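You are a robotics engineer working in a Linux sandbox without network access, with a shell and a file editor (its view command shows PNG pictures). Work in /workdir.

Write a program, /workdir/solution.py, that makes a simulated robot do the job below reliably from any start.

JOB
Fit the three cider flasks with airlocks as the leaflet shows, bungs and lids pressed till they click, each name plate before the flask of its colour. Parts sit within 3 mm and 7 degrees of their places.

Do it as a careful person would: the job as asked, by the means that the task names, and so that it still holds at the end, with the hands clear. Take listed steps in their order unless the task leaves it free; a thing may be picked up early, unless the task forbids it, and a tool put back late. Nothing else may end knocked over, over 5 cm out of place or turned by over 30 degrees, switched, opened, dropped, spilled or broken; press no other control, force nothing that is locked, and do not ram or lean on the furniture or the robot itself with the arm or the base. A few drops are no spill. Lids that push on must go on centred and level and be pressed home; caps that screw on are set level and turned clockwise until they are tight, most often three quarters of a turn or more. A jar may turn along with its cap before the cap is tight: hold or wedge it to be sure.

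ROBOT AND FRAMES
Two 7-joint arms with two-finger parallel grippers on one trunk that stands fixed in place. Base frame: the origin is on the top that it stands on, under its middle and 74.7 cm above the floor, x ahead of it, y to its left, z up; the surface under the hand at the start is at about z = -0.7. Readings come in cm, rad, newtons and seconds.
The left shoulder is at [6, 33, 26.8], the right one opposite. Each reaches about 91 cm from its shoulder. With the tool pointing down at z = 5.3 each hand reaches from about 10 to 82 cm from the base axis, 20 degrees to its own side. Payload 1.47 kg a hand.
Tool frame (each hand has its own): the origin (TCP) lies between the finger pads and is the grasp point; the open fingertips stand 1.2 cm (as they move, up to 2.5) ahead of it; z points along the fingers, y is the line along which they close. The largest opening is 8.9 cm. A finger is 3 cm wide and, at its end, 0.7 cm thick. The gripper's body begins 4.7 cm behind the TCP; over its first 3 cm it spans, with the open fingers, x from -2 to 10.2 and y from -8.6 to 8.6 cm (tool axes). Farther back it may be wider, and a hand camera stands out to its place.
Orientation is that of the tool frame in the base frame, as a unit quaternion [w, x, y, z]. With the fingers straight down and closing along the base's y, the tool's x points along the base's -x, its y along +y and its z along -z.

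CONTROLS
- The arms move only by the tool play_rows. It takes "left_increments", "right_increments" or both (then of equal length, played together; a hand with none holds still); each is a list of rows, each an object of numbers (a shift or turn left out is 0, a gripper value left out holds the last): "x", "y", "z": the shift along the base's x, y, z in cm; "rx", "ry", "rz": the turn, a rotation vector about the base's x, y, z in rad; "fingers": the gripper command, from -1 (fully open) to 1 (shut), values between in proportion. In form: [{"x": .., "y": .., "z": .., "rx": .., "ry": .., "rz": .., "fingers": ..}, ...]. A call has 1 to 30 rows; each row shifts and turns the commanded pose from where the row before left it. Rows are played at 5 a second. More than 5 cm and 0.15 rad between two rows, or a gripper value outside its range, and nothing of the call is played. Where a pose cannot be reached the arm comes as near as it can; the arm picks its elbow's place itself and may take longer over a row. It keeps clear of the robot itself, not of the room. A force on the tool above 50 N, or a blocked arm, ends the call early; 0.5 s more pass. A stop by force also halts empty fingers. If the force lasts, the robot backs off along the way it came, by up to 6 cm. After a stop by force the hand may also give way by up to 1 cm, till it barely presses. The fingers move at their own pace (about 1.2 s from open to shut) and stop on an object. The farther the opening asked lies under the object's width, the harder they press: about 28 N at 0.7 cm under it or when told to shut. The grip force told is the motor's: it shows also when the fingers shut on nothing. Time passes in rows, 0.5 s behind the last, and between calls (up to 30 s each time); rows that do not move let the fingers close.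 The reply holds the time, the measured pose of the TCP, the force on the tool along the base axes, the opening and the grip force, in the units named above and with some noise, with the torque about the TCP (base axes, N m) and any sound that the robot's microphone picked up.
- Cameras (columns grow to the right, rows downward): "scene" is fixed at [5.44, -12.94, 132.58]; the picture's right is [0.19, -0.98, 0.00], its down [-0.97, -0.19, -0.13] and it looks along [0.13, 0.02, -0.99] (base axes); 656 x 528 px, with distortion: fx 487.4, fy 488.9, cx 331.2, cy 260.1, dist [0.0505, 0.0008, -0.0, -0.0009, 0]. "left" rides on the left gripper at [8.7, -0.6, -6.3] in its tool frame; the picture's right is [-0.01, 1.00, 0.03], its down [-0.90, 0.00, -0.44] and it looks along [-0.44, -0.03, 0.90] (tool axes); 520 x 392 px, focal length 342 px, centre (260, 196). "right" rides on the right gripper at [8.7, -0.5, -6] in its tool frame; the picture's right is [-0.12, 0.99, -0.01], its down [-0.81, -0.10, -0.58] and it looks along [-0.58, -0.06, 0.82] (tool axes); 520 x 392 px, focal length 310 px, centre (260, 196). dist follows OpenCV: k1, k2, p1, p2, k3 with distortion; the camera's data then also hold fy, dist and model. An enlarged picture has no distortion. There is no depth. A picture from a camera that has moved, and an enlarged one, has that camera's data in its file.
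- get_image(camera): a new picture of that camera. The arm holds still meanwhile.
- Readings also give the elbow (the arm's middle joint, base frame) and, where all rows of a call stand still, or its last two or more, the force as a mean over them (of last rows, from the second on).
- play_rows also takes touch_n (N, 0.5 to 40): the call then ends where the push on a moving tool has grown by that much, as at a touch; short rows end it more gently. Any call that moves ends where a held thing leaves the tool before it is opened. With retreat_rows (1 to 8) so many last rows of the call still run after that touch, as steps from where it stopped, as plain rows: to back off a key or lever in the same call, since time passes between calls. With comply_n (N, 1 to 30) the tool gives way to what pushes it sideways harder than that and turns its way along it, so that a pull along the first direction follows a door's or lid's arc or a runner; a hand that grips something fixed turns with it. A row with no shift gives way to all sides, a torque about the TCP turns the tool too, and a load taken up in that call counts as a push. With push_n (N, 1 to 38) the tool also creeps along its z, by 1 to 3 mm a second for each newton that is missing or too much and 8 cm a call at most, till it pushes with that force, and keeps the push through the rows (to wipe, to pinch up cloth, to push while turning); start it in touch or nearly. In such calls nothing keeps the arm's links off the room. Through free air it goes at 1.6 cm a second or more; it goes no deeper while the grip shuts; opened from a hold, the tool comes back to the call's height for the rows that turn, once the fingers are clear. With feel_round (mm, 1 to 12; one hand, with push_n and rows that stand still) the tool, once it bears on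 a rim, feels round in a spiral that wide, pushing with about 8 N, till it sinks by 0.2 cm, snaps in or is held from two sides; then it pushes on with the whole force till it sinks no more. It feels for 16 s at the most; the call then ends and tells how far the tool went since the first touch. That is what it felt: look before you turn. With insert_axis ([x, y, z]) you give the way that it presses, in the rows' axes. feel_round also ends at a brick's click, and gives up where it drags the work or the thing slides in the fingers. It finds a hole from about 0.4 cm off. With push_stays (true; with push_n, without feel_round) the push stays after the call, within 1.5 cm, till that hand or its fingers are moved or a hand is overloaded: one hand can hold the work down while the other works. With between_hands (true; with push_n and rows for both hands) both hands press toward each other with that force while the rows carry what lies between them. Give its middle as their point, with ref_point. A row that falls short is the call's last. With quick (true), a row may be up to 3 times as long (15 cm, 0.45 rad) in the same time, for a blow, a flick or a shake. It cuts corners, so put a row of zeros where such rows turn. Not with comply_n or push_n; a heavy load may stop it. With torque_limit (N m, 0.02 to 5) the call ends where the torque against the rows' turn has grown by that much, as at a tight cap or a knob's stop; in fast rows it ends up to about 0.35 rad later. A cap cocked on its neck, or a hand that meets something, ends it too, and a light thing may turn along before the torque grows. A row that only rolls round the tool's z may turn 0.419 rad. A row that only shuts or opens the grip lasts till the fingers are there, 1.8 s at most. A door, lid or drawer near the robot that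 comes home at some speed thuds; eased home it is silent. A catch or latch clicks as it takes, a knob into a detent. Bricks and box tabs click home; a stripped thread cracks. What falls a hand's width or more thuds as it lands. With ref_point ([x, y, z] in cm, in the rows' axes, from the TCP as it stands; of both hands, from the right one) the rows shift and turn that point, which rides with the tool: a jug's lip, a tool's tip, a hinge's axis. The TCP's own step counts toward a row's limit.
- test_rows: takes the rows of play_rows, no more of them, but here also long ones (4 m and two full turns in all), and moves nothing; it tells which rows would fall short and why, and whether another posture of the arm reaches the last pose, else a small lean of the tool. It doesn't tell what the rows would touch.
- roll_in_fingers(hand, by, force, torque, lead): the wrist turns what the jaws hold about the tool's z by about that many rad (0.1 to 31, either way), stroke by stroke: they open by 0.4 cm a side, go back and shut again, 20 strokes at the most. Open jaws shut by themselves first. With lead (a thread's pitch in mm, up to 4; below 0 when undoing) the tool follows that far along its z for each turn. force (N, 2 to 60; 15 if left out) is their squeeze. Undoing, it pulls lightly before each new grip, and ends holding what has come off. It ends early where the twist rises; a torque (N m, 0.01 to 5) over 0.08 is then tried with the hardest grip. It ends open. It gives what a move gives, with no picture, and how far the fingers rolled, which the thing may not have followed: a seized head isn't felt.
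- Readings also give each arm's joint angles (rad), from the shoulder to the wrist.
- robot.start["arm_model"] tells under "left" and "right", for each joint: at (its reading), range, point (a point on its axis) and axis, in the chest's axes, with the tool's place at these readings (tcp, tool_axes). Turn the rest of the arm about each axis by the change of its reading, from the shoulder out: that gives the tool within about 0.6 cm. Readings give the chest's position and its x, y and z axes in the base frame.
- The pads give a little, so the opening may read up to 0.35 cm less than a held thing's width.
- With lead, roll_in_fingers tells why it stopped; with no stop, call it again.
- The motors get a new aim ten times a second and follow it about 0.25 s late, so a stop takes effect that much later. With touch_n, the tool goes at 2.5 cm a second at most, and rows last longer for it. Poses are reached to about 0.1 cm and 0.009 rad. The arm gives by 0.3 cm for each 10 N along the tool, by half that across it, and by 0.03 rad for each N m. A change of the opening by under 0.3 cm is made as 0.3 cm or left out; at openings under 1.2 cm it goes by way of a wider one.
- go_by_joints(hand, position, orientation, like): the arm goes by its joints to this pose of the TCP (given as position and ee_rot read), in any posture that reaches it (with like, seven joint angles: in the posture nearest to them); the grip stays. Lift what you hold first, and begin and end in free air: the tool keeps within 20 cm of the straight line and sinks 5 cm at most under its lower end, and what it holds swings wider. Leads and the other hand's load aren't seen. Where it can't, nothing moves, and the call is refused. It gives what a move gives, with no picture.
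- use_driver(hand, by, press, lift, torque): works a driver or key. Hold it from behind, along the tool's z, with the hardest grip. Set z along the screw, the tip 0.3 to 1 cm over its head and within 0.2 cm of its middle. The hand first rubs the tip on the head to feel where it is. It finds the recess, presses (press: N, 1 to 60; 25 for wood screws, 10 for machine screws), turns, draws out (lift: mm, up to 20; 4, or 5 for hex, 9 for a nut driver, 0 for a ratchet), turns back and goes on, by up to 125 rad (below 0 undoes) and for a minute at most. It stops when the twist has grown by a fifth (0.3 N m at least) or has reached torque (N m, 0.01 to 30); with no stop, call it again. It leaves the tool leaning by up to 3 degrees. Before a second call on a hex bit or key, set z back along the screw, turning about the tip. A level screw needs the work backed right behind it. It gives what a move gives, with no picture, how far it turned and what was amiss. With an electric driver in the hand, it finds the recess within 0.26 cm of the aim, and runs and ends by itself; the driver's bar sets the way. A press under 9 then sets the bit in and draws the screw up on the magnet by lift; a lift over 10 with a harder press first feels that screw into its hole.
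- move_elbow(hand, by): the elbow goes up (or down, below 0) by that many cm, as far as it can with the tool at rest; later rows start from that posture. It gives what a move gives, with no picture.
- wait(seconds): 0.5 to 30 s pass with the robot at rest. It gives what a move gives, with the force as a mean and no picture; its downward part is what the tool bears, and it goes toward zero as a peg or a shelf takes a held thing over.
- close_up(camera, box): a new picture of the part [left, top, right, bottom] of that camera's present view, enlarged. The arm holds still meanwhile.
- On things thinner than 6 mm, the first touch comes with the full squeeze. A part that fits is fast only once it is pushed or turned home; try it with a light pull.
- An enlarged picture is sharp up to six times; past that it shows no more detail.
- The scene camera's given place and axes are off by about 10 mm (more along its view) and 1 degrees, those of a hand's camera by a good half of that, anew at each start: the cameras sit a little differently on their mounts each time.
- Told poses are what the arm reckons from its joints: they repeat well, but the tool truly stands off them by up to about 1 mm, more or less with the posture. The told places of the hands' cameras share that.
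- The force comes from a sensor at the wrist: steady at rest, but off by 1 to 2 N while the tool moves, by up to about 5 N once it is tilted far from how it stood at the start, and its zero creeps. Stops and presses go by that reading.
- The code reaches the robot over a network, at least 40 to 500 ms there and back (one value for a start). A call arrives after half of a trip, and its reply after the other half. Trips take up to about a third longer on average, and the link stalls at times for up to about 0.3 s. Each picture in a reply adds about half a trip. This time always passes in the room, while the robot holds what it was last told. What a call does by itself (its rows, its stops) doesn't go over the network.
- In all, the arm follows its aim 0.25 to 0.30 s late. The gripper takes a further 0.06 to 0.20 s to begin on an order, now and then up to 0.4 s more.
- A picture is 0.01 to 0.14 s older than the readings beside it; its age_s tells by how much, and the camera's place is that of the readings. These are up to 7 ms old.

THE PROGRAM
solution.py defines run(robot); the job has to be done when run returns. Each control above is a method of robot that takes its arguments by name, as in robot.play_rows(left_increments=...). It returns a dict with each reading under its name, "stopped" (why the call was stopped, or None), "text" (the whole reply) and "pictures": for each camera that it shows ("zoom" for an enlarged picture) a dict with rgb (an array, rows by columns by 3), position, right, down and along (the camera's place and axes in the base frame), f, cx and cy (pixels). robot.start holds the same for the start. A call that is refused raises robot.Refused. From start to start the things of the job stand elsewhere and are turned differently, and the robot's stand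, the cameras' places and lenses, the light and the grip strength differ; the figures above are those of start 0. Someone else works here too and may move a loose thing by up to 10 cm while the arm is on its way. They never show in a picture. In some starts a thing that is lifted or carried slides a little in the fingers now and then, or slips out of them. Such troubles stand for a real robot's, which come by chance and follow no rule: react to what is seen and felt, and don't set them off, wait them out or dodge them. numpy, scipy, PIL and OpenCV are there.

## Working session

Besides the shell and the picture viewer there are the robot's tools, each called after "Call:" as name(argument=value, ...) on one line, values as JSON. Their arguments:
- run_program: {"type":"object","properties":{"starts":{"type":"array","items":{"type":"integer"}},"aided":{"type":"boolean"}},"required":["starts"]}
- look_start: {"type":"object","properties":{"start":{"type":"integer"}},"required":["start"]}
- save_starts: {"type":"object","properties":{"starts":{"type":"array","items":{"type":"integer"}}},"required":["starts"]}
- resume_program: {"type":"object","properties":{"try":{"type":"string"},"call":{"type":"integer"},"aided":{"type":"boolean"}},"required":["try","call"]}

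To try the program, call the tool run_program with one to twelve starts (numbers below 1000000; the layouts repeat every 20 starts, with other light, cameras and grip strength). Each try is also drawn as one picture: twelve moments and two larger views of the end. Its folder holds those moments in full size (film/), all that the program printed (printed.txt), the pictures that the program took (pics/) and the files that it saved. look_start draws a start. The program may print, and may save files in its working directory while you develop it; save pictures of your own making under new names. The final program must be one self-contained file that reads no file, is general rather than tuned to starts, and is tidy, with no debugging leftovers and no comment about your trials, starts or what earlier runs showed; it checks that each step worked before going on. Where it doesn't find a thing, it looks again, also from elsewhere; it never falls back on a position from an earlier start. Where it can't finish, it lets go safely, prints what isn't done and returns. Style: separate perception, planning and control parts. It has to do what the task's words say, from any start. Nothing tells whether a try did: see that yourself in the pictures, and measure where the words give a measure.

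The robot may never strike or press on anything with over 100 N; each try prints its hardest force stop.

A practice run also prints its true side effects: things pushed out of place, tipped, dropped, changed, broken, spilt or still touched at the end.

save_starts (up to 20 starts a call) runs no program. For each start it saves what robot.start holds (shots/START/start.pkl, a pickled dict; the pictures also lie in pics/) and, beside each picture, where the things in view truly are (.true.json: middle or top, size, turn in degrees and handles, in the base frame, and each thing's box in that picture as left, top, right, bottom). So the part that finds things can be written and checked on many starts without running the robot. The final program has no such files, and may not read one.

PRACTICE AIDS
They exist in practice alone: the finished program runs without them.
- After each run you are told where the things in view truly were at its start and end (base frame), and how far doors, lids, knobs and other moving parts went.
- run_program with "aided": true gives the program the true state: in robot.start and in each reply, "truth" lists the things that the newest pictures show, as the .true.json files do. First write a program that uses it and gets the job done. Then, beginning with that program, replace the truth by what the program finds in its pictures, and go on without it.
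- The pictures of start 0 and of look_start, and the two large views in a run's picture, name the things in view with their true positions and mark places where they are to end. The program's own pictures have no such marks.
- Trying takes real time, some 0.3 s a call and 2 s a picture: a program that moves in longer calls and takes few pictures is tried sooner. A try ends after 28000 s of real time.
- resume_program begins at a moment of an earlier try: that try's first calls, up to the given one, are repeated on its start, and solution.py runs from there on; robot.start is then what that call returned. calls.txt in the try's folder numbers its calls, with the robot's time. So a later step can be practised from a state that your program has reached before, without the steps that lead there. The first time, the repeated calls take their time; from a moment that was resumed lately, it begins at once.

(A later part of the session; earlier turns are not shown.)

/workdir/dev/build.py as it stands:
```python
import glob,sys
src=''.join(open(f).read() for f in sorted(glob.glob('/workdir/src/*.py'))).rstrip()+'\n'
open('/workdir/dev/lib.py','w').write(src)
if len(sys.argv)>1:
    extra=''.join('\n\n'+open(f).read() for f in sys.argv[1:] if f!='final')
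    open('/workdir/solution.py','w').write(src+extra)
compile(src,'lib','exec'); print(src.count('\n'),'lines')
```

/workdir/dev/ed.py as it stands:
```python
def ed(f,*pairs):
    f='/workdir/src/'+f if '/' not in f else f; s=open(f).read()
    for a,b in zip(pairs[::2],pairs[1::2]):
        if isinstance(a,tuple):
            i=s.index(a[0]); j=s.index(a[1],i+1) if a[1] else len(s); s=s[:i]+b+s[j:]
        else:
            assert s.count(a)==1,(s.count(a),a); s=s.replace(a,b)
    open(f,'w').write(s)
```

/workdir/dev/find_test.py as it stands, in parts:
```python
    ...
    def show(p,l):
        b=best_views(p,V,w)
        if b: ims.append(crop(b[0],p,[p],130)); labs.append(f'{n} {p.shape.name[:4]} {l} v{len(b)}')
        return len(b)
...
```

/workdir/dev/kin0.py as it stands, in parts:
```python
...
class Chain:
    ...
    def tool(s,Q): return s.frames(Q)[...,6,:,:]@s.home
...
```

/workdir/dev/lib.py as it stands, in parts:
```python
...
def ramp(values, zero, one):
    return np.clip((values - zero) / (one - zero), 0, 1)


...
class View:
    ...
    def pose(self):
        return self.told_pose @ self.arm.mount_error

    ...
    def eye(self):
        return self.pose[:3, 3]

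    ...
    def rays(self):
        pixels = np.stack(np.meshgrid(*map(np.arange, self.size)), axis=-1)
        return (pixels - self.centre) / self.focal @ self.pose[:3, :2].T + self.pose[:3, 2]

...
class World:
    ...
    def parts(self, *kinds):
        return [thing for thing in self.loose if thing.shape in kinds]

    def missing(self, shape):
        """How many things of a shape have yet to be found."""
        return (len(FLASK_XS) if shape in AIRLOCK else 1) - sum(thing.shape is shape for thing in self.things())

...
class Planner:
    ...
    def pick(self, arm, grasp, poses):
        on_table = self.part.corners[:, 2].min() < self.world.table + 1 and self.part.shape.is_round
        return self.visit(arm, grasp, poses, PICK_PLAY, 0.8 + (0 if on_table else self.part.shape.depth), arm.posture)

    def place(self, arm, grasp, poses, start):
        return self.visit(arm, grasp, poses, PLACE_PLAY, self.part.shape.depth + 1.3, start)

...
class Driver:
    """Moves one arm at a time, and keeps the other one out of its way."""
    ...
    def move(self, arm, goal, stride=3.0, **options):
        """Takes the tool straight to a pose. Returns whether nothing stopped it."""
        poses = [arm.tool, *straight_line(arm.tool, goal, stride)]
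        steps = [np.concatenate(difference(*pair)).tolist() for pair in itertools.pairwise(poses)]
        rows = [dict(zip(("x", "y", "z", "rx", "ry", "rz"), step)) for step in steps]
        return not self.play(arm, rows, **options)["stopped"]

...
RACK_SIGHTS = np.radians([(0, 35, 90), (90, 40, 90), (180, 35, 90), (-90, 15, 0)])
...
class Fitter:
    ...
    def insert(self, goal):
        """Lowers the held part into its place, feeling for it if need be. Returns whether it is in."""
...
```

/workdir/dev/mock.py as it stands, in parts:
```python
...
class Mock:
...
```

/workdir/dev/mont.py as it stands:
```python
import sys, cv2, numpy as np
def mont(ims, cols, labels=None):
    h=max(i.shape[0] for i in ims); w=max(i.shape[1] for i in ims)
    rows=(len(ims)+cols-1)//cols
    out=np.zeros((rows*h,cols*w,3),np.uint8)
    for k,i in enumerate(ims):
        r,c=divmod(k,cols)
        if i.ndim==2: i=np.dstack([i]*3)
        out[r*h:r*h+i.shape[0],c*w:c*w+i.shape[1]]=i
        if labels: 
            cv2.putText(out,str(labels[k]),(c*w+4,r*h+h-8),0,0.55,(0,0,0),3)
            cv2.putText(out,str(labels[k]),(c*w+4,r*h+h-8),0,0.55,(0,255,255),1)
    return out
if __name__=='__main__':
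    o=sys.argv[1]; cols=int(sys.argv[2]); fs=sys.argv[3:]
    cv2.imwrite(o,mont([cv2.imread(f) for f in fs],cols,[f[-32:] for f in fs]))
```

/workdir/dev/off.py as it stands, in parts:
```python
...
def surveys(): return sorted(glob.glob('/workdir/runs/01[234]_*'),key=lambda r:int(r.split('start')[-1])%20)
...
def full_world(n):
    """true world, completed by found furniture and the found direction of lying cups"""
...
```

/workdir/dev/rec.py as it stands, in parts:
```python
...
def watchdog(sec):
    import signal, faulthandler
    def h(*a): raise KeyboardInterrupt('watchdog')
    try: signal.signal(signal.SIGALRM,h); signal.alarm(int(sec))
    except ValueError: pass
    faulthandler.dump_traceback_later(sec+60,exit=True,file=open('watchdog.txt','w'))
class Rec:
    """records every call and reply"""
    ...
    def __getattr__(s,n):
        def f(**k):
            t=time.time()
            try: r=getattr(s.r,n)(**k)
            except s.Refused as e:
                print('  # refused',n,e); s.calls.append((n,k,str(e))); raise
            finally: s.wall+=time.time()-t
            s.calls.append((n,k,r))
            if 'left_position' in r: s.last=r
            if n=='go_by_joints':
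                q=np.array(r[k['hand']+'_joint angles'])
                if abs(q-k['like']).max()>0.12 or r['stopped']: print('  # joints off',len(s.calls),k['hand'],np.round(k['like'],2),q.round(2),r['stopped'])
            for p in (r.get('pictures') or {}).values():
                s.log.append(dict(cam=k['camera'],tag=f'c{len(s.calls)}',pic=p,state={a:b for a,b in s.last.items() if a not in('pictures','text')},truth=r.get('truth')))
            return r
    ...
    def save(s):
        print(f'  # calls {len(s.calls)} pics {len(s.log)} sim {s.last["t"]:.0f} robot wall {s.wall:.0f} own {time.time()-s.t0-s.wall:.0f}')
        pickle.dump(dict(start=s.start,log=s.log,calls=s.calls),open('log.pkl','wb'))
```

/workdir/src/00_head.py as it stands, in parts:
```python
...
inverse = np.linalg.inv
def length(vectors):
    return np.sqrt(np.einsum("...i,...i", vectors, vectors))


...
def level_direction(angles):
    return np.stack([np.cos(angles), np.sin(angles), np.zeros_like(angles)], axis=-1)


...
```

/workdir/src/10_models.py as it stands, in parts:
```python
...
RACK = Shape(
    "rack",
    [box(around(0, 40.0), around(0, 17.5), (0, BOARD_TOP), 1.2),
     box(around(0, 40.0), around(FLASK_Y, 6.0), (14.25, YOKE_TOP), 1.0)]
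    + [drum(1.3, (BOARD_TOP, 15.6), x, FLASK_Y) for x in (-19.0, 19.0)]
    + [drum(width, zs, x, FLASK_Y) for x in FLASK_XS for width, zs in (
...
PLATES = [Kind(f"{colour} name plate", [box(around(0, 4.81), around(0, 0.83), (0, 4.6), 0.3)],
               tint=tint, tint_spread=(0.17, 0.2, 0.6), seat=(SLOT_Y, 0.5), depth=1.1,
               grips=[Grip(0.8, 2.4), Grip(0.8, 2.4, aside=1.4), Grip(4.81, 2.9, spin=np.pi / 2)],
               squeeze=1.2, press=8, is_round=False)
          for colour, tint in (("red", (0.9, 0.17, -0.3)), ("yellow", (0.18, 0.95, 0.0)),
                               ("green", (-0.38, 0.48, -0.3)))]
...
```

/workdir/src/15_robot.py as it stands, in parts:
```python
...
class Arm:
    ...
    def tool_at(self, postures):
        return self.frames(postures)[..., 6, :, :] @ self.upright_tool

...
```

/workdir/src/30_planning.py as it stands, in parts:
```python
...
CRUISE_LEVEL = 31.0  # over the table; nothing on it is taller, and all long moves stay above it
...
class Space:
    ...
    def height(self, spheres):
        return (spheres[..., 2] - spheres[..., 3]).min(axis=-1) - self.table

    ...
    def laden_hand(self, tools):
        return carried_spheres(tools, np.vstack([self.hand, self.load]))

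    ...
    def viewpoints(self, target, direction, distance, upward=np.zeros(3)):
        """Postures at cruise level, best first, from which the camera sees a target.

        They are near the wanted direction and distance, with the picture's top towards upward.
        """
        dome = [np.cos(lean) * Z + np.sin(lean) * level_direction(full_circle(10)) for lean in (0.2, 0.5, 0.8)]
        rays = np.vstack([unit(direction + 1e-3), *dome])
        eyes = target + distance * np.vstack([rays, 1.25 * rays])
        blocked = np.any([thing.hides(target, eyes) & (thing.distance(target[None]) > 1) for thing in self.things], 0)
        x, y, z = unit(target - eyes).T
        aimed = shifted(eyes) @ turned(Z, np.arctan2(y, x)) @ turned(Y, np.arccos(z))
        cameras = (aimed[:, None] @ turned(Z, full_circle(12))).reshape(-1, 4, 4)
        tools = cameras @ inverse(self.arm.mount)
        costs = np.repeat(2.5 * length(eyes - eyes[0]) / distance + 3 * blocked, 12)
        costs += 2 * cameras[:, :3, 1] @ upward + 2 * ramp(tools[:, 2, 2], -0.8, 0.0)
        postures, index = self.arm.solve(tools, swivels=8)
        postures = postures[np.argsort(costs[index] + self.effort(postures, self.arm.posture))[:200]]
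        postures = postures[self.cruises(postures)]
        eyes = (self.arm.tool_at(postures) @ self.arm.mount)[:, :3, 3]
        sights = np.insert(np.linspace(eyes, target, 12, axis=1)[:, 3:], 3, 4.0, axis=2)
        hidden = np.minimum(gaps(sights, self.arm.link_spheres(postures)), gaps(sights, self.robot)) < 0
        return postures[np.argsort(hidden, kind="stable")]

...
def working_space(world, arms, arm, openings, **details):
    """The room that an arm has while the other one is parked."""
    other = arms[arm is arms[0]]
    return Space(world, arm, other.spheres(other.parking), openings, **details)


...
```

```bash
cd /workdir && cat > dev/trace.py <<'E'
"""prints what the program does; G = the program's globals"""
import numpy as np, time, functools, pickle
def install(G,robot):
    np.set_printoptions(suppress=True,precision=2,linewidth=200)
    Thing,Visit,diff=G['Thing'],G['Visit'],G['difference']
    def fmt(x):
        if isinstance(x,Thing): return f'{x.shape.name}@{x.middle}/{np.degrees(np.arccos(np.clip(x.pose[2,2],-1,1))):.0f}'
        if isinstance(x,G['Arm']): return x.side[0]
        if isinstance(x,Visit): return f'goal{x.goal[:3,3]}'
        if isinstance(x,G['Transfer']): return f"{x.pick.arm.side} {fmt(x.part)} w{x.grasp.width:.1f} tilt {np.degrees(np.arccos(-x.pick.goal[2,2].clip(-1,1))):.0f}->{np.degrees(np.arccos(-x.place.goal[2,2].clip(-1,1))):.0f} seat {bool(x.seat)} q{x.pick.goal_posture} q{x.place.goal_posture}"
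        if isinstance(x,G['Shape']): return x.name
        if isinstance(x,np.ndarray): return str(x[:3,3] if x.shape==(4,4) else x)
        if isinstance(x,float): return f'{x:.2f}'
        if isinstance(x,dict): return '{'+', '.join(f'{fmt(k)}:{fmt(v)}' for k,v in x.items())+'}'
        if isinstance(x,(list,tuple)): return '['+' '.join(filter(None,map(fmt,x)))+']'
        return str(x) if isinstance(x,(bool,int,str,np.bool_,type(None))) else ''
    def stamp(): return f'{len(robot.calls):4d} {robot.last["t"]:4.0f}'
    def wrap(owner,name,show=None):
        f=owner[name] if isinstance(owner,dict) else getattr(owner,name)
        def g(*a,**k):
            t=time.process_time(); r=f(*a,**k); t=time.process_time()-t
            print(stamp(),name,show(r,*a,**k) if show else fmt(r),f'({t:.0f}s)' if t>2 else '',flush=True); return r
        owner.__setitem__(name,g) if isinstance(owner,dict) else setattr(owner,name,g)
    def truth(th):
        T=robot.log[-1].get('truth') or []
        T=[t for t in T if t['name'].endswith(th.shape.name)]
        if not T: return ''
        t=min(T,key=lambda t:np.linalg.norm(t['centre']-th.middle)); return f" err{th.middle-t['centre']}/{t['tilt']}"
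    def dump(w,arms):
        s=lambda t:(t.shape.name,t.pose,t.scale)
        robot.worlds[len(robot.calls)]=dict(rack=s(w.rack),loose=[s(t) for t in w.loose],fitted=[(k.name,i) for k,i in w.fitted],mount={a.side:a.mount_error for a in arms})
    robot.worlds={}
    wrap(G,'find_rack'); wrap(G,'match_plates'); wrap(G,'calibrate',lambda r,l,V,s:f'{r.pose[:3,3]} {r.scale:.3f} {G["support"](r,V,s):.2f}')
    wrap(G,'take_stock',lambda r,w,V:f'views {len(V)} missing {[(s.name,w.missing(s)) for s in G["KINDS"]+G["FURNITURE"] if w.missing(s)]} doubt {fmt(r)}')
    wrap(G,'next_transfer',lambda r,w,arms,seat:(dump(w,arms),f'======== {fmt(r)}')[1])
    wrap(G,'follow_up',lambda r,w,v:(lambda p:f'{fmt(p)}{truth(p)} losses {fmt(w.losses)}')(max(w.parts(*G['KINDS']) or [w.rack],key=v.zoom)))
    wrap(G,'find_held',lambda r,p,v:f'moved {(r.middle-p.middle)@v.tool[:3,:3]} {np.degrees(np.linalg.norm(diff(p.pose,r.pose)[1])):.1f}deg{truth(r)}')
    wrap(G,'rack_offset',lambda r,v,w,s:f'{G["carried"](r,s[0].middle)-s[0].middle}')
    wrap(G,'find_seated',lambda r,s,v,w:f'{r and r.middle-s.middle}{r and truth(r)}')
    wrap(G['Scout'],'look_at',lambda r,s,t,*a:f'{t} {[(v.arm.side,v.eye) for v in r]}')
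    wrap(G['Driver'],'sink',lambda r,d,a,g,f:f'{f} -> {r:.2f} side {(a.tool-g)[:2,3]} clicks {d.clicks}')
    wrap(G['Driver'],'set_fingers',lambda r,d,a,o:f'{o:.2f} -> {a.opening:.2f} {robot.last[a.side+"_gripper_force"]}')
    for n in ('insert','press_home'): wrap(G['Fitter'],n,lambda r,f,*a:f'{fmt(r)} clicks {f.driver.clicks}')
E
cat > dev/x_dev.py <<'E'
_run = run
def run(robot):
    import sys; sys.path.insert(0,'/workdir/dev')
    from rec import Rec, watchdog
    import trace_dev
    watchdog(2400); robot=Rec(robot); trace_dev.install(globals(),robot)
    try: _run(robot)
    finally: robot.save()
E
mv dev/trace.py dev/trace_dev.py
python - <<'E'
import sys; sys.path.insert(0,'dev')
from ed import ed
ed('dev/rec.py',"calls=s.calls),","calls=s.calls,worlds=s.__dict__.get('worlds')),",
"            for p in (r.get","""            if n=='play_rows' and r['stopped'] and 'as was asked' not in r['stopped']: print('  # stop',len(s.calls),r['stopped'][:150])
            if r.get('heard'): print('  # heard',len(s.calls),r['heard'])
            for p in (r.get""")
E
cat > dev/dry.py <<'E'
"""logic test without pictures or physics"""
from mock import *
from rec import Rec, watchdog
import trace_dev
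n=int(sys.argv[1]); watchdog(400)
W,A,V=full_world(n); G=lib.__dict__; m=Mock(surveys()[n]); robot=Rec(m)
G['find_rack']=lambda *a:W.rack; G['calibrate']=lambda r,*a:r; G['match_plates']=lambda *a:PLATES
def ts(w,v):
    if not w.loose and not w.fitted: w.loose+=W.loose
    return {}
G['take_stock']=ts; G['follow_up']=lambda w,v:None; G['find_held']=lambda p,v:p; G['rack_offset']=lambda *a:np.eye(4); G['find_seated']=lambda s,*a:s
def sink(d,a,g,f): d.move(a,g); d.clicks+=f>35; return 0.0
Driver.sink=sink; sf=Driver.set_fingers
def fingers(d,a,o):
    grip=sys._getframe(2).f_code.co_name=='take' and len(a.way_back)>1
    m.state[a.side+'_gripper_force']=20*grip; sf(d,a,o+(sys._getframe(2).f_locals['self'].kind.squeeze if grip else 0))
Driver.set_fingers=fingers
trace_dev.install(G,robot); t=time.time(); lib.run(robot); print(len(robot.calls),time.time()-t)
E
python dev/build.py && cd tmp && python ../dev/dry.py 18 2>&1 | cut -c1-220 | (head -70; echo ...; tail -30)
```

```text
2032 lines
   4    0 find_rack rack@[ 35.28 -22.81   8.41]/0 
   7    0 look_at [ 35.28 -22.81   8.41] [('left', array([ 44.  , -22.78,  50.36]))] 
   9    0 look_at [ 35.28 -22.81   8.41] [('left', array([ 44.  , -22.78,  50.36]))] 
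  11    0 look_at [ 35.28 -22.81   8.41] [('left', array([28.03, -1.89, 45.62]))] 
  13    0 look_at [ 35.28 -22.81   8.41] [('left', array([ 27.45, -17.53,  50.27]))] 
  17    0 look_at [ 35.28 -22.81   8.41] [('right', array([ 32.1 , -31.58,  50.34]))] 
  19    0 look_at [ 35.28 -22.81   8.41] [('right', array([ 44.03, -22.85,  50.24]))] 
  21    0 look_at [ 35.28 -22.81   8.41] [('right', array([ 27.46, -17.47,  50.31]))] 
  23    0 look_at [ 35.28 -22.81   8.41] [('right', array([ 27.46, -17.47,  50.31]))] 
  23    0 calibrate [ 35.28 -22.81  -0.13] 0.965 0.33 
  23    0 match_plates [red name plate yellow name plate green name plate] 
  23    0 take_stock views 10 missing [] doubt {} 
  23    0 next_transfer ======== right yellow name plate@[ 30.1  -53.5    2.67]/0 w4.6 tilt 0->0 seat True q[-0.7  -0.15 -0.    2.79 -0.    0.5   1.6 ] q[ 0.39 -0.43 -0.    3.03 -0.    0.54 -2.89] 
  24    0 set_fingers 5.94 -> 5.94 0 
  27    0 follow_up yellow name plate@[ 30.1  -53.5    2.67]/0 losses [] 
  31    0 set_fingers 3.44 -> 4.64 20 
  38    0 find_held moved [0. 0. 0.] 0.0deg 
  38    0 rack_offset [0. 0. 0.] 
  40    0 sink 4.0 -> 0.00 side [-0. -0.] clicks 0 
  40    0 insert True clicks 0 
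  41    0 set_fingers 5.34 -> 5.34 0 
  43    0 set_fingers 3.34 -> 3.34 0 
  45    0 sink 4.0 -> 0.00 side [-0.04 -0.02] clicks 0 
  46    0 sink 8 -> 0.00 side [-0.04 -0.02] clicks 0 
  46    0 press_home 0.00 clicks 0 
  50    0 next_transfer ======== right red name plate@[ 41.3  -63.6    2.67]/0 w4.6 tilt 0->0 seat True q[-0.71  0.27 -0.    2.25 -0.    0.62 -1.55] q[ 0.79 -0.21 -0.    2.85 -0.    0.5  -2.49] 
  51    0 set_fingers 5.94 -> 5.94 0 
  54    0 follow_up bung@[ 49.7  -73.7    1.27]/0 losses [] 
  58    0 set_fingers 3.44 -> 4.64 20 
  65    0 find_held moved [0. 0. 0.] 0.0deg 
  65    0 rack_offset [0. 0. 0.] 
  67    0 sink 4.0 -> 0.00 side [-0. -0.] clicks 0 
  67    0 insert True clicks 0 
  68    0 set_fingers 5.34 -> 5.34 0 
  70    0 set_fingers 3.34 -> 3.34 0 
  72    0 sink 4.0 -> 0.00 side [-0.02 -0.02] clicks 0 
  73    0 sink 8 -> 0.00 side [-0.02 -0.02] clicks 0 
  73    0 press_home 0.00 clicks 0 
  77    0 next_transfer ======== right green name plate@[ 35.7  -58.5    2.67]/0 w4.6 tilt 0->0 seat True q[-0.71  0.07 -0.    2.53 -0.    0.54 -1.56] q[-0.11 -0.43 -0.    3.03 -0.    0.54  2.9 ] 
  78    0 set_fingers 5.94 -> 5.94 0 
  81    0 follow_up bung@[ 51.5  -29.7    1.27]/0 losses [] 
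  85    0 set_fingers 3.44 -> 4.64 20 
  92    0 find_held moved [0. 0. 0.] 0.0deg 
  92    0 rack_offset [0. 0. 0.] 
  94    0 sink 4.0 -> 0.00 side [-0.  0.] clicks 0 
  94    0 insert True clicks 0 
  95    0 set_fingers 5.34 -> 5.34 0 
  97    0 set_fingers 3.34 -> 3.34 0 
  99    0 sink 4.0 -> 0.00 side [-0.04  0.  ] clicks 0 
 100    0 sink 8 -> 0.00 side [-0.04  0.  ] clicks 0 
 100    0 press_home 0.00 clicks 0 
 104    0 next_transfer ======== right bung@[ 51.5  -29.7    1.27]/0 w3.9 tilt 0->0 seat True q[ 0.07  0.28  0.    2.3  -0.    0.56  1.92] q[ 0.32 -0.42 -0.    2.54 -0.    1.02  2.02] 
 105    0 set_fingers 5.21 -> 5.21 0 
 108    0 follow_up bung@[ 51.5  -29.7    1.27]/0 losses [] 
 112    0 set_fingers 2.41 -> 3.91 20 
 119    0 find_held moved [0. 0. 0.] 0.0deg 
 119    0 rack_offset [0. 0. 0.] 
 121    0 sink 4.0 -> 0.00 side [-0. -0.] clicks 0 
 121    0 insert True clicks 0 
 122    0 sink 28.0 -> 0.00 side [0. 0.] clicks 0 
 123    0 set_fingers 4.61 -> 4.61 0 
 125    0 set_fingers 2.61 -> 2.61 0 
 127    0 sink 4.0 -> 0.00 side [-0.02 -0.01] clicks 0 
 128    0 sink 40 -> 0.00 side [-0.02 -0.01] clicks 1 
 128    0 press_home 0.00 clicks 1 
 132    0 next_transfer ======== right bung@[ 58.1  -41.7    1.27]/0 w3.9 tilt 0->0 seat True q[-0.17  0.46  0.    2.   -0.    0.67  1.89] q[ 0.64 -0.27 -0.    2.41 -0.    1.    1.81] 
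 133    0 set_fingers 5.21 -> 5.21 0 
 136    0 follow_up cup@[47.9  -5.1   3.57]/0 losses [] 
 140    0 set_fingers 2.41 -> 3.91 20 
 147    0 find_held moved [0. 0. 0.] 0.0deg 
...
 372    0 next_transfer ======== right lid@[54.5  -7.9   0.97]/0 w4.2 tilt 0->0 seat True q[ 0.48  0.52 -0.    1.93 -0.    0.69 -2.12] q[ 0.64 -0.33 -0.    2.28 -0.    1.19 -2.12] 
 373    0 set_fingers 5.45 -> 5.45 0 
 376    0 follow_up lid@[54.5  -7.9   0.97]/0 losses [] 
 380    0 set_fingers 2.65 -> 4.15 20 
 387    0 find_held moved [0. 0. 0.] 0.0deg 
 387    0 rack_offset [0. 0. 0.] 
 389    0 sink 4.0 -> 0.00 side [-0. -0.] clicks 4 
 389    0 insert True clicks 4 
 390    0 sink 28.0 -> 0.00 side [0. 0.] clicks 4 
 391    0 set_fingers 4.85 -> 4.85 0 
 393    0 set_fingers 2.85 -> 2.85 0 
 395    0 sink 4.0 -> 0.00 side [-0.02 -0.01] clicks 4 
 396    0 sink 40 -> 0.00 side [-0.02 -0.01] clicks 5 
 396    0 press_home 0.00 clicks 5 
 400    0 next_transfer ======== right lid@[ 57.1  -53.3    0.97]/0 w4.2 tilt 0->0 seat True q[-0.38  0.53 -0.    1.91 -0.    0.7  -2.11] q[-0.04 -0.48  0.    2.4  -0.    1.22 -2.01] 
 401    0 set_fingers 5.45 -> 5.45 0 
 404    0 follow_up lid@[ 57.1  -53.3    0.97]/0 losses [] 
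 408    0 set_fingers 2.65 -> 4.15 20 
 415    0 find_held moved [0. 0. 0.] 0.0deg 
 415    0 rack_offset [0. 0. 0.] 
 417    0 sink 4.0 -> 0.00 side [-0.  0.] clicks 5 
 417    0 insert True clicks 5 
 418    0 sink 28.0 -> 0.00 side [0. 0.] clicks 5 
 419    0 set_fingers 4.85 -> 4.85 0 
 421    0 set_fingers 2.85 -> 2.85 0 
 423    0 sink 4.0 -> 0.00 side [-0.02  0.  ] clicks 5 
 424    0 sink 40 -> 0.00 side [-0.02  0.  ] clicks 6 
 424    0 press_home 0.00 clicks 6 
All three flasks are fitted.
428 10.497535943984985
```

```bash
cd /workdir && python - <<'E'
import sys; sys.path.insert(0,'dev')
from ed import ed
ed('30_planning.py',
"""        costs = np.repeat(2.5 * length(eyes - eyes[0]) / distance + 3 * blocked, 12)
        costs += 2 * cameras[:, :3, 1] @ upward + 2 * ramp(tools[:, 2, 2], -0.8, 0.0)
""","""        astray = 5 * length(rays - rays[0])
        costs = np.repeat(np.concatenate([astray, astray + 0.6]) + 3 * blocked, 12)
        costs += cameras[:, :3, 1] @ upward + 2 * ramp(tools[:, 2, 2], -0.7, 0.0)
        costs += 10 * (self.height(self.laden_hand(tools)) < CRUISE_LEVEL)
""","[:200]]","[:400]]")
E
python dev/build.py
cat > tmp/t2.py <<'E'
import sys; sys.path.insert(0,'/workdir/dev')
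from off import *
for n in (18,0,1,5,7,8,11,17):
    w,A,V=full_world(n); arms=list(A.values()); rack=w.rack
    for arm in arms:
        o=[]; arm.posture=arm.parking; t=time.time()
        for bearing, slant, top in RACK_SIGHTS:
            direction = np.cos(slant) * Z + np.sin(slant) * level_direction(bearing)
            direction, upward = np.array([direction, level_direction(top)]) @ rack.pose[:3, :3].T
            P=working_space(w,arms,arm,8.88).viewpoints(rack.middle,direction,46,upward)
            if not len(P): o.append(None); continue
            d=abs(P[0]-arm.posture).max(); arm.posture=P[0]; C=inverse(rack.pose)@arm.tool_at(P[0])@arm.mount; r=C[:3,3]-RACK.middle
            o.append(f'az{np.degrees(np.arctan2(r[1],r[0])):4.0f} ze{np.degrees(np.arccos(r[2]/length(r))):3.0f} d{length(r):.0f} up{np.degrees(np.arctan2(-C[1,1],-C[0,1])):4.0f} dq{d:.1f}')
        print(n,arm.side[0],o,round(time.time()-t,1))
E
python tmp/t2.py
```

```text
2034 lines
18 l ['az -26 ze 12 d46 up   5 dq2.6', 'az 118 ze 29 d46 up  85 dq1.3', 'az 180 ze 35 d46 up 115 dq1.0', 'az -90 ze 15 d46 up  -0 dq2.1'] 0.3
18 r ['az   0 ze 35 d46 up  90 dq1.2', 'az  90 ze 40 d46 up  90 dq1.3', 'az 180 ze 35 d46 up 115 dq1.1', 'az -90 ze 15 d46 up -29 dq2.3'] 0.3
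0 l ['az -28 ze 11 d47 up  32 dq3.1', 'az 116 ze 28 d47 up  82 dq1.0', 'az 180 ze 35 d46 up 115 dq1.0', 'az -90 ze 15 d47 up  -0 dq2.1'] 0.3
0 r ['az   0 ze 35 d46 up  90 dq1.2', 'az  90 ze 40 d46 up  90 dq1.4', 'az 180 ze 35 d46 up 115 dq1.2', 'az -90 ze 15 d47 up -29 dq2.3'] 0.3
1 l ['az  -0 ze 35 d45 up  -0 dq2.0', 'az  90 ze 40 d45 up  90 dq1.4', 'az-180 ze 36 d45 up-180 dq1.1', 'az -90 ze 15 d45 up  -0 dq2.9'] 0.3
1 r ['az  -0 ze 35 d45 up  -0 dq2.6', 'az  90 ze 40 d45 up 127 dq3.9', 'az 113 ze 12 d45 up 174 dq0.9', 'az -67 ze 12 d45 up-127 dq1.0'] 0.3
5 l ['az  98 ze 11 d46 up  37 dq2.3', 'az 134 ze 28 d46 up 100 dq1.1', 'az 180 ze 35 d46 up  90 dq1.2', 'az 170 ze 11 d46 up  50 dq0.8'] 0.3
5 r ['az   0 ze 35 d46 up  90 dq1.3', 'az  90 ze 40 d46 up  90 dq1.3', 'az 180 ze 35 d46 up 115 dq1.8', 'az-118 ze 11 d46 up  31 dq1.6'] 0.3
7 l ['az   6 ze 12 d45 up  37 dq2.8', 'az 114 ze 29 d45 up  81 dq0.8', 'az 180 ze 35 d46 up 115 dq0.9', 'az -90 ze 15 d45 up  -0 dq2.1'] 0.3
7 r ['az   0 ze 35 d46 up  90 dq1.3', 'az  90 ze 41 d46 up  90 dq1.3', 'az 180 ze 35 d45 up 115 dq1.1', 'az -90 ze 15 d45 up -29 dq2.3'] 0.3
8 l ['az   0 ze 35 d46 up  65 dq2.1', 'az  90 ze 40 d46 up  53 dq1.4', 'az 180 ze 35 d46 up 180 dq1.9', 'az -90 ze 15 d46 up -29 dq3.3'] 0.3
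8 r ['az   0 ze 35 d46 up   0 dq2.2', 'az  90 ze 40 d46 up 127 dq2.0', 'az 180 ze 35 d46 up 145 dq1.6', 'az -90 ze 15 d46 up  -0 dq2.7'] 0.3
11 l ['az  -0 ze 35 d46 up  35 dq2.6', 'az  74 ze 29 d46 up  74 dq1.1', 'az-180 ze 35 d46 up 145 dq1.0', 'az -90 ze 15 d46 up  -0 dq2.6'] 0.3
11 r ['az  -0 ze 35 d46 up  35 dq2.5', 'az  90 ze 40 d46 up  53 dq4.2', 'az 146 ze 29 d46 up 146 dq1.6', 'az -90 ze 15 d46 up -59 dq2.2'] 0.3
17 l ['az   8 ze 12 d46 up  39 dq2.9', 'az 116 ze 29 d46 up 116 dq1.2', 'az 180 ze 35 d46 up 115 dq1.4', 'az -90 ze 15 d46 up  -0 dq2.1'] 0.3
17 r ['az   0 ze 35 d46 up  90 dq1.4', 'az  90 ze 40 d46 up  90 dq1.1', 'az 180 ze 35 d46 up 115 dq0.9', 'az -90 ze 15 d46 up -29 dq2.3'] 0.3
```

```bash
cd /workdir && python dev/build.py dev/x_dev.py
```

```text
2034 lines
```

Call:
run_program(starts=[100], aided=true)

```text
start 100: the program ran to its end; ended at 686 s after 414 calls; force stops 0; side effects: none; picture: runs/016_start100/film.png
truly, at the start (base frame, cm): airlock cup middle [12.2, 18.9, 3.5], turned -90.0 degrees; airlock bell middle [51.8, -4.0, 1.3], turned 164.0 degrees; red name plate middle [46.0, -51.7, 2.4], turned 125.0 degrees; airlock cup middle [20.2, 29.0, 3.5], turned -64.0 degrees; airlock bell middle [20.0, 3.9, 1.3], turned 67.0 degrees; yellow name plate middle [50.8, -58.5, 2.4], turned 124.0 degrees; airlock cup middle [40.7, 14.2, 3.5], turned -90.0 degrees; airlock bell middle [47.5, -73.9, 1.3], turned -82.0 degrees; green name plate middle [55.7, -65.3, 2.4], turned 125.0 degrees; rubber bung middle [44.6, 23.0, 0.9], turned 4.0 degrees; airlock lid middle [61.2, -28.2, 0.6], turned 39.0 degrees; rubber bung middle [50.4, 15.3, 0.9], turned -137.0 degrees; airlock lid middle [39.5, 5.9,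 0.6], turned 137.0 degrees; rubber bung middle [65.4, -35.5, 0.9], turned 60.0 degrees; airlock lid middle [63.3, -53.7, 0.6], turned -141.0 degrees; airlock rest middle [28.9, 11.3, 0.8], turned -80.0 degrees
truly, at the end (base frame, cm): airlock cup middle [12.2, 18.9, 3.5], turned -90.0 degrees; airlock bell middle [51.8, -4.0, 1.3], turned 164.0 degrees; red name plate middle [27.0, -11.1, 2.3], turned -80.0 degrees; airlock cup middle [20.2, 29.0, 3.5], turned -64.0 degrees; airlock bell middle [20.0, 3.9, 1.3], turned 67.0 degrees; yellow name plate middle [50.8, -58.5, 2.4], turned 124.0 degrees; airlock cup middle [40.7, 14.2, 3.5], turned -90.0 degrees; airlock bell middle [47.5, -73.9, 1.3], turned -82.0 degrees; green name plate middle [31.8, -37.3, 2.3], turned -80.0 degrees; rubber bung middle [39.8, -22.3, 18.3], turned -48.0 degrees; airlock lid middle [61.2, -28.2, 0.6], turned 39.0 degrees; rubber bung middle [37.4, -9.1, 18.3], turned -172.0 degrees; airlock lid middle [39.5, 5.9, 0.6], turned 137.0 degrees; rubber bung middle [42.1, -35.4, 18.3], turned 57.0 degrees; airlock lid middle [64.6, -51.7, 0.6], turned -141.0 degrees; airlock rest middle [28.9, 11.3, 0.8], turned -80.0 degrees
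t True q[ 1.03  0.84  0.34  1.34 -0.    1.07  1.27] q[-0.04 -0.14 -0.03  2.13 -0.    1.42  0.02] 
 367  622 set_fingers 5.73 -> 5.78 0.1 
Setback: the right hand is held up 9.1 cm from its aim.
 372  628 next_transfer ======== right cup@[20.16 29.03  3.39]/0 w4.4 tilt 15->15 seat True q[ 1.03  0.84  0.34  1.34 -0.    1.07  1.27] q[-0.04 -0.14 -0.03  2.13 -0.    1.42  0.02] 
 373  630 set_fingers 5.73 -> 5.78 0.1 
Setback: the right hand is held up 9.1 cm from its aim.
 378  636 next_transfer ======== right cup@[20.16 29.03  3.39]/0 w4.4 tilt 15->15 seat True q[ 1.03  0.84  0.34  1.34 -0.    1.07  1.27] q[-0.04 -0.14 -0.03  2.13 -0.    1.42  0.02] 
 379  638 set_fingers 5.73 -> 5.78 0.1 
Setback: the right hand is held up 9.1 cm from its aim.
 384  644 next_transfer ======== right cup@[20.16 29.03  3.39]/0 w4.4 tilt 15->15 seat True q[ 1.03  0.84  0.34  1.34 -0.    1.07  1.27] q[-0.04 -0.14 -0.03  2.13 -0.    1.42  0.02] 
 385  646 set_fingers 5.73 -> 5.78 0.0 
Setback: the right hand is held up 9.1 cm from its aim.
 390  652 next_transfer ======== right cup@[20.16 29.03  3.39]/0 w4.4 tilt 15->15 seat True q[ 1.03  0.84  0.34  1.34 -0.    1.07  1.27] q[-0.04 -0.14 -0.03  2.13 -0.    1.42  0.02] 
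 391  654 set_fingers 5.73 -> 5.78 0.0 
Setback: the right hand is held up 9.1 cm from its aim.
 396  661 next_transfer ======== right cup@[20.16 29.03  3.39]/0 w4.4 tilt 15->15 seat True q[ 1.03  0.84  0.34  1.34 -0.    1.07  1.27] q[-0.04 -0.14 -0.03  2.13 -0.    1.42  0.02] 
 397  663 set_fingers 5.73 -> 5.78 0.2 
Setback: the right hand is held up 9.2 cm from its aim.
 402  670 next_transfer ======== right cup@[20.16 29.03  3.39]/0 w4.4 tilt 15->15 seat True q[ 1.03  0.84  0.34  1.34 -0.    1.07  1.27] q[-0.04 -0.14 -0.03  2.13 -0.    1.42  0.02] 
 403  671 set_fingers 5.73 -> 5.78 0.0 
Setback: the right hand is held up 9.1 cm from its aim.
 408  678 next_transfer ======== right cup@[20.16 29.03  3.39]/0 w4.4 tilt 15->15 seat True q[ 1.03  0.84  0.34  1.34 -0.    1.07  1.27] q[-0.04 -0.14 -0.03  2.13 -0.    1.42  0.02] 
 409  680 set_fingers 5.73 -> 5.78 0.0 
Setback: the right hand is held up 9.0 cm from its aim.
Not done: the cup of the left flask, the bell of the left flask, the lid of the left flask, the name plate of the middle flask, the cup of the middle flask, the bell of the middle flask, the lid of the middle flask, the cup of the right flask, the bell of the right flask, the lid of the right flask.
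  # calls 414 pics 45 sim 686 robot wall 638 own 69
```

```bash
cd /workdir; cut -c1-230 runs/016_start100/printed.txt | grep -v set_fingers | awk '{k=$0; sub(/^ *[0-9]+ +[0-9]+ /,"",k); if (c[k]++<2) print}' | head -130
```

```text
   4    8 calibrate [ 36.76 -23.03  -0.72] 1.071 0.67 
   4    8 find_rack rack@[ 36.76 -23.03   8.76]/0 (2s)
   8   18 look_at [ 36.76 -23.03   8.76] [('left', array([ 34.17, -31.64,  53.72]))] 
  10   20 look_at [ 36.76 -23.03   8.76] [('left', array([54.69, -9.92, 48.9 ]))] 
  12   22 look_at [ 36.76 -23.03   8.76] [('left', array([32.03,  3.05, 46.2 ]))] 
  14   26 look_at [ 36.76 -23.03   8.76] [('left', array([ 25.3 , -25.19,  53.14]))] 
  # joints off 15 left [-0.38 -0.1   0.28  1.39 -0.    1.38 -0.17] [-0.26 -0.1   0.18  1.39 -0.02  1.38 -0.16] None
  # joints off 16 left [-1.4  -0.1   0.    1.    0.    1.92  0.  ] [-1.27 -0.1  -0.1   1.   -0.02  1.92  0.01] None
  18   35 look_at [ 36.76 -23.03   8.76] [('right', array([ 41.3 , -49.14,  46.34]))] 
  20   37 look_at [ 36.76 -23.03   8.76] [('right', array([ 65.64, -17.94,  44.12]))] 
  22   40 look_at [ 36.76 -23.03   8.76] [('right', array([31.98,  2.74, 46.54]))] 
  24   44 look_at [ 36.76 -23.03   8.76] [('right', array([ 25.06, -24.97,  53.21]))] 
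  24   44 calibrate [ 36.84 -22.83  -0.78] 1.067 0.71 
  24   44 match_plates [red name plate yellow name plate green name plate] 
  24   44 take_stock views 10 missing [('yellow name plate', 1)] doubt {yellow name plate@[ 51.09 -59.36   2.27]/0:0.34} (20s)
  26   69 look_at [ 51.09 -59.36   2.27] [('right', array([ 66.69, -67.08,  44.51]))] 
  26   69 take_stock views 11 missing [] doubt {} 
  26   69 next_transfer ======== right yellow name plate@[ 50.81 -58.53   2.27]/0 w5.1 tilt 0->0 seat True q[-0.52  0.41  0.    2.06 -0.    0.68 -1.11] q[-0.23 -0.46  0.75  2.98  0.58  0.58  2.93] 
  30   78 follow_up yellow name plate@[ 50.79 -58.54   2.27]/0 err[-0.01 -0.04 -0.13]/0 losses [[ 47.56 -73.95   1.22]] 
Setback: the yellow name plate or something near it is not where it was seen.
  33   82 look_at [ 47.56 -73.95   1.22] [('right', array([ 54.82, -79.13,  46.05]))] 
  33   82 take_stock views 1 missing [] doubt {} 
  33   82 next_transfer ======== right yellow name plate@[ 50.79 -58.54   2.27]/0 w5.1 tilt 0->0 seat True q[-0.52  0.41  0.    2.06 -0.    0.68 -1.11] q[-0.23 -0.46  0.75  2.98  0.58  0.58  2.93] 
  37   90 follow_up yellow name plate@[ 50.8  -58.55   2.27]/0 err[-0.   -0.05 -0.13]/0 losses [[ 47.58 -73.93   1.22]] 
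Setback: the yellow name plate or something near it is not where it was seen.
  40   94 look_at [ 47.58 -73.93   1.22] [('right', array([ 54.89, -79.15,  46.04]))] 
  40   94 take_stock views 1 missing [] doubt {} 
  40   94 next_transfer ======== right yellow name plate@[ 50.8  -58.55   2.27]/0 w5.1 tilt 0->0 seat True q[-0.52  0.41  0.    2.06 -0.    0.68 -1.11] q[-0.23 -0.46  0.75  2.98  0.58  0.58  2.93] 
  44  102 follow_up yellow name plate@[ 50.79 -58.55   2.27]/0 err[-0.01 -0.05 -0.13]/0 losses [[ 47.54 -73.94   1.22]] 
  47  106 look_at [ 47.54 -73.94   1.22] [('right', array([ 54.81, -79.07,  46.07]))] 
  47  106 next_transfer ======== right yellow name plate@[ 50.79 -58.55   2.27]/0 w5.1 tilt 0->0 seat True q[-0.52  0.41  0.    2.06 -0.    0.68 -1.11] q[-0.23 -0.46  0.75  2.98  0.58  0.58  2.93] 
  51  114 follow_up yellow name plate@[ 50.8  -58.53   2.27]/0 err[-0.   -0.03 -0.13]/0 losses [[ 47.57 -73.95   1.22]] 
  54  119 look_at [ 47.57 -73.95   1.22] [('right', array([ 54.83, -79.18,  45.97]))] 
  54  119 next_transfer ======== right yellow name plate@[ 50.8  -58.53   2.27]/0 w5.1 tilt 0->0 seat True q[-0.52  0.41  0.    2.06 -0.    0.68 -1.11] q[-0.23 -0.46  0.75  2.98  0.58  0.58  2.93] 
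  58  126 follow_up yellow name plate@[ 50.81 -58.55   2.27]/0 err[ 0.01 -0.05 -0.13]/0 losses [[ 47.57 -73.95   1.22]] 
  61  131 look_at [ 47.57 -73.95   1.22] [('right', array([ 54.88, -79.22,  45.97]))] 
  61  131 next_transfer ======== right yellow name plate@[ 50.81 -58.55   2.27]/0 w5.1 tilt 0->0 seat True q[-0.52  0.41  0.    2.06 -0.    0.68 -1.11] q[-0.23 -0.46  0.75  2.98  0.58  0.58  2.93] 
  65  138 follow_up yellow name plate@[ 50.79 -58.53   2.27]/0 err[-0.01 -0.03 -0.13]/0 losses [[ 47.57 -73.93   1.22]] 
  68  143 look_at [ 47.57 -73.93   1.22] [('right', array([ 54.83, -79.16,  46.06]))] 
  68  143 next_transfer ======== right yellow name plate@[ 50.79 -58.53   2.27]/0 w5.1 tilt 0->0 seat True q[-0.52  0.41  0.    2.06 -0.    0.68 -1.11] q[-0.23 -0.46  0.75  2.98  0.58  0.58  2.93] 
  72  150 follow_up yellow name plate@[ 50.8  -58.56   2.27]/0 err[ 0.   -0.06 -0.13]/0 losses [[ 47.57 -73.9    1.22]] 
  75  155 look_at [ 47.57 -73.9    1.22] [('right', array([ 54.86, -79.16,  46.02]))] 
  75  155 next_transfer ======== right yellow name plate@[ 50.8  -58.56   2.27]/0 w5.1 tilt 0->0 seat True q[-0.52  0.41  0.    2.06 -0.    0.68 -1.11] q[-0.23 -0.46  0.75  2.98  0.58  0.58  2.93] 
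  79  162 follow_up yellow name plate@[ 50.81 -58.55   2.27]/0 err[ 0.01 -0.05 -0.13]/0 losses [[ 47.57 -73.9    1.22]] 
  82  167 look_at [ 47.57 -73.9    1.22] [('right', array([ 54.82, -79.17,  46.03]))] 
  82  167 next_transfer ======== right red name plate@[ 45.89 -51.73   2.27]/0 w5.1 tilt 0->0 seat True q[-0.44  0.21  0.    2.35 -0.    0.58 -1.06] q[ 0.81 -0.17 -0.    2.83 -0.    0.48 -2.52] 
  86  173 follow_up red name plate@[ 45.94 -51.79   2.27]/0 err[-0.06 -0.09 -0.13]/0 losses [] 
  97  192 find_held moved [-0.08  0.03 -0.08] 0.1deg err[ 0.21  0.06 -0.1 ]/0 
  97  192 rack_offset [0.01 0.04 0.04] 
  99  195 sink 4.0 -> 0.98 side [0.01 0.02] clicks 0 
 100  197 sink 6.0 -> -0.02 side [0.07 0.05] clicks 0 
 100  197 insert True clicks 0 
 105  205 sink 4.0 -> 0.17 side [0.1  0.03] clicks 0 
 106  206 sink 8 -> 0.16 side [0.05 0.06] clicks 0 
 106  206 press_home 0.16 clicks 0 
 110  212 next_transfer ======== right green name plate@[ 55.68 -65.38   2.27]/0 w5.1 tilt 0->0 seat True q[-0.58  0.62  0.    1.7  -0.    0.82 -1.19] q[-0.16 -0.33 -0.    2.97 -0.    0.49  2.8 ] 
 115  221 follow_up green name plate@[ 55.65 -65.32   2.27]/0 err[-0.05 -0.02 -0.13]/0 losses [] 
  # stop 122 stopped in row 8 (right hand): the held thing left the tool; the commanded pose is now the measured one
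  # heard 122 thud
Setback: the green name plate has left the fingers.
 125  238 look_at [ 55.57 -65.49   1.22] [('right', array([ 62.81, -70.77,  45.96]))] 
 125  238 take_stock views 1 missing [('green name plate', 1)] doubt {green name plate@[ 61.52 -62.66   2.27]/0:0.21} 
 127  241 look_at [ 61.52 -62.66   2.27] [('right', array([ 56.26, -61.03,  47.65]))] 
 127  241 take_stock views 2 missing [] doubt {} 
 127  241 next_transfer ======== right green name plate@[ 61.54 -59.84  -0.34]/90 w5.1 tilt 38->52 seat False q[ 0.    1.24 -0.57  0.87 -0.    1.49 -0.98] q[ 0.06  0.87 -0.74  1.83 -0.    1.38  2.44] 
 131  250 follow_up green name plate@[ 61.29 -60.03  -0.34]/90 err[-0.01 -0.03 -0.14]/90 losses [[ 63.36 -53.61   1.22]] 
Setback: the green name plate or something near it is not where it was seen.
 134  256 look_at [ 63.36 -53.61   1.22] [('right', array([ 72.44, -53.52,  46.02]))] 
 134  256 next_transfer ======== right green name plate@[ 61.29 -60.03  -0.34]/90 w5.1 tilt 30->60 seat False q[-0.01  1.09 -0.5   1.11 -0.    1.3  -1.  ] q[ 0.06  0.99 -0.75  1.71 -0.    1.51  2.43] 
 138  264 follow_up lid@[ 64.56 -51.72   0.47]/0 err[-0.04 -0.02 -0.13]/0 losses [] 
 150  290 find_held moved [-0.02  0.01 -0.02] 0.5deg err[-0.07 -0.03 -0.13]/0 
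 152  295 sink 4.0 -> 0.02 side [ 0.01 -0.  ] clicks 0 
 156  302 next_transfer ======== right green name plate@[ 29.65 -62.75   1.67]/0 w5.1 tilt 0->0 seat True q[-0.9   0.07 -0.    2.58 -0.    0.5   2.24] q[-0.16 -0.33 -0.    2.97 -0.    0.49  2.8 ] 
 161  310 follow_up green name plate@[ 29.85 -62.81   1.67]/0 err[ 0.15 -0.11 -0.13]/0 losses [] 
 172  328 find_held moved [-0.02  0.02 -0.02] 0.0deg err[ 0.16 -0.03 -0.15]/0 
 172  328 rack_offset [ 0.02 -0.05  0.04] 
 174  332 sink 4.0 -> -0.04 side [ 0.05 -0.01] clicks 0 
 174  332 insert True clicks 0 
 179  340 sink 4.0 -> 0.15 side [ 0.03 -0.02] clicks 0 
 180  341 sink 8 -> 0.14 side [0.06 0.02] clicks 0 
 180  341 press_home 0.14 clicks 0 
 184  347 next_transfer ======== left bung@[44.61 23.03  0.83]/0 w4.3 tilt 0->0 seat True q[ 0.25  0.15 -0.    2.51  0.    0.48  0.25] q[ 1.02  0.66 -0.    1.17  0.    1.31  0.15] 
  # joints off 186 right [-1.4  -0.1   0.    1.    0.    2.04  0.  ] [-1.27 -0.1  -0.11  1.   -0.01  2.04  0.01] None
 190  359 follow_up bung@[50.44 15.37  0.83]/0 err[ 0.04  0.07 -0.07]/0 losses [] 
 201  377 find_held moved [-0.26 -0.07  0.29] 0.8deg err[-0.14  0.23 -0.39]/0 
 201  377 rack_offset [-0.01 -0.17  0.08] 
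 203  378 find_held moved [-0.  0. -0.] 0.1deg err[-0.16  0.21 -0.32]/1 
 203  378 rack_offset [-0.04 -0.03  0.11] 
 205  382 sink 4.0 -> 0.92 side [0.02 0.06] clicks 0 
 206  383 sink 6.0 -> 0.85 side [0.   0.07] clicks 0 
 207  385 sink 8.0 -> 0.80 side [-0.01  0.07] clicks 0 
  # stop 208 stopped in row 10 (left hand): it sank and bears again, or is held from two sides; the commanded pose is now the measured one
  # heard 208 snap
 208  388 insert True clicks 1 
 212  393 next_transfer ======== left bung@[50.44 15.37  0.83]/0 w4.3 tilt 0->0 seat True q[ 0.38  0.35 -0.    2.21  0.    0.58  0.12] q[ 0.93  0.2  -0.    1.85  0.    1.09  0.06] 
  # joints off 214 left [ 0.38  0.   -0.    1.67 -0.    1.47  0.12] [ 0.58  0.   -0.2   1.67  0.    1.46  0.12] None
 216  400 follow_up bung@[50.49 15.31  0.83]/0 err[ 0.09  0.01 -0.07]/0 losses [] 
 227  416 find_held moved [-0.01 -0.04 -0.01] 0.4deg err[ 0.1  -0.04 -0.13]/0 
 227  416 rack_offset [-0.02  0.01  0.02] 
 229  420 sink 4.0 -> 0.75 side [ 0.08 -0.06] clicks 1 
 230  422 sink 6.0 -> 0.73 side [ 0.07 -0.05] clicks 1 
 231  423 sink 8.0 -> 0.69 side [ 0.03 -0.01] clicks 1 
  # stop 232 stopped in row 10 (left hand): it sank and bears again, or is held from two sides; the commanded pose is now the measured one
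  # heard 232 snap
 232  426 insert True clicks 2 
 236  430 next_transfer ======== right bung@[ 65.49 -35.45   0.83]/0 w4.3 tilt 0->0 seat True q[-0.04  0.66  0.    1.69 -0.    0.79 -0.04] q[-0.07 -0.34 -0.    2.44 -0.    1.04  0.02] 
  # joints off 238 left [-0.27  0.04  0.04  1.23 -0.    1.71  0.03] [-0.11  0.04 -0.13  1.22  0.    1.72  0.02] None
 243  443 follow_up bung@[ 65.41 -35.45   0.83]/0 err[ 0.01  0.05 -0.07]/0 losses [] 
 254  460 find_held moved [-0.05  0.02 -0.05] 0.2deg err[-0.03  0.07 -0.09]/0 
 254  460 rack_offset [-0.03  0.01  0.03] 
 256  464 sink 4.0 -> 0.78 side [ 0.02 -0.01] clicks 2 
 257  466 sink 6.0 -> 0.77 side [-0.   -0.04] clicks 2 
 258  467 sink 8.0 -> 0.78 side [-0.   -0.03] clicks 2 
  # stop 259 stopped in row 10 (right hand): it sank and bears again, or is held from two sides; the commanded pose is now the measured one
 259  470 insert True clicks 2 
 260  472 sink 28.0 -> -0.18 side [ 0.1  -0.02] clicks 2 
 265  478 sink 4.0 -> 0.28 side [ 0.06 -0.05] clicks 2 
  # heard 266 snap
 266  481 sink 40 -> 0.14 side [ 0.04 -0.07] clicks 3 
 266  481 press_home 0.14 clicks 3 
 270  485 next_transfer ======== right cup@[20.16 29.03  3.39]/0 w4.4 tilt 15->15 seat True q[ 1.03  0.84  0.34  1.34 -0.    1.07  1.27] q[ 0.49 -0.18 -0.19  2.16 -0.    1.42  0.13] 
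Setback: the right hand is held up 9.0 cm from its aim.
 276  497 next_transfer ======== right cup@[20.16 29.03  3.39]/0 w4.4 tilt 15->15 seat True q[ 1.03  0.84  0.34  1.34 -0.    1.07  1.27] q[ 0.49 -0.18 -0.19  2.16 -0.    1.42  0.13] 
Setback: the right hand is held up 9.1 cm from its aim.
Setback: the right hand is held up 9.1 cm from its aim.
Setback: the right hand is held up 9.3 cm from its aim.
Setback: the right hand is held up 9.2 cm from its aim.
Setback: the right hand is held up 9.2 cm from its aim.
Setback: the right hand is held up 9.0 cm from its aim.
 318  554 next_transfer ======== right cup@[20.16 29.03  3.39]/0 w4.4 tilt 15->15 seat True q[ 1.03  0.84  0.34  1.34 -0.    1.07  1.27] q[ 0.3  -0.04  0.35  2.01 -0.    1.43 -0.05] 
```

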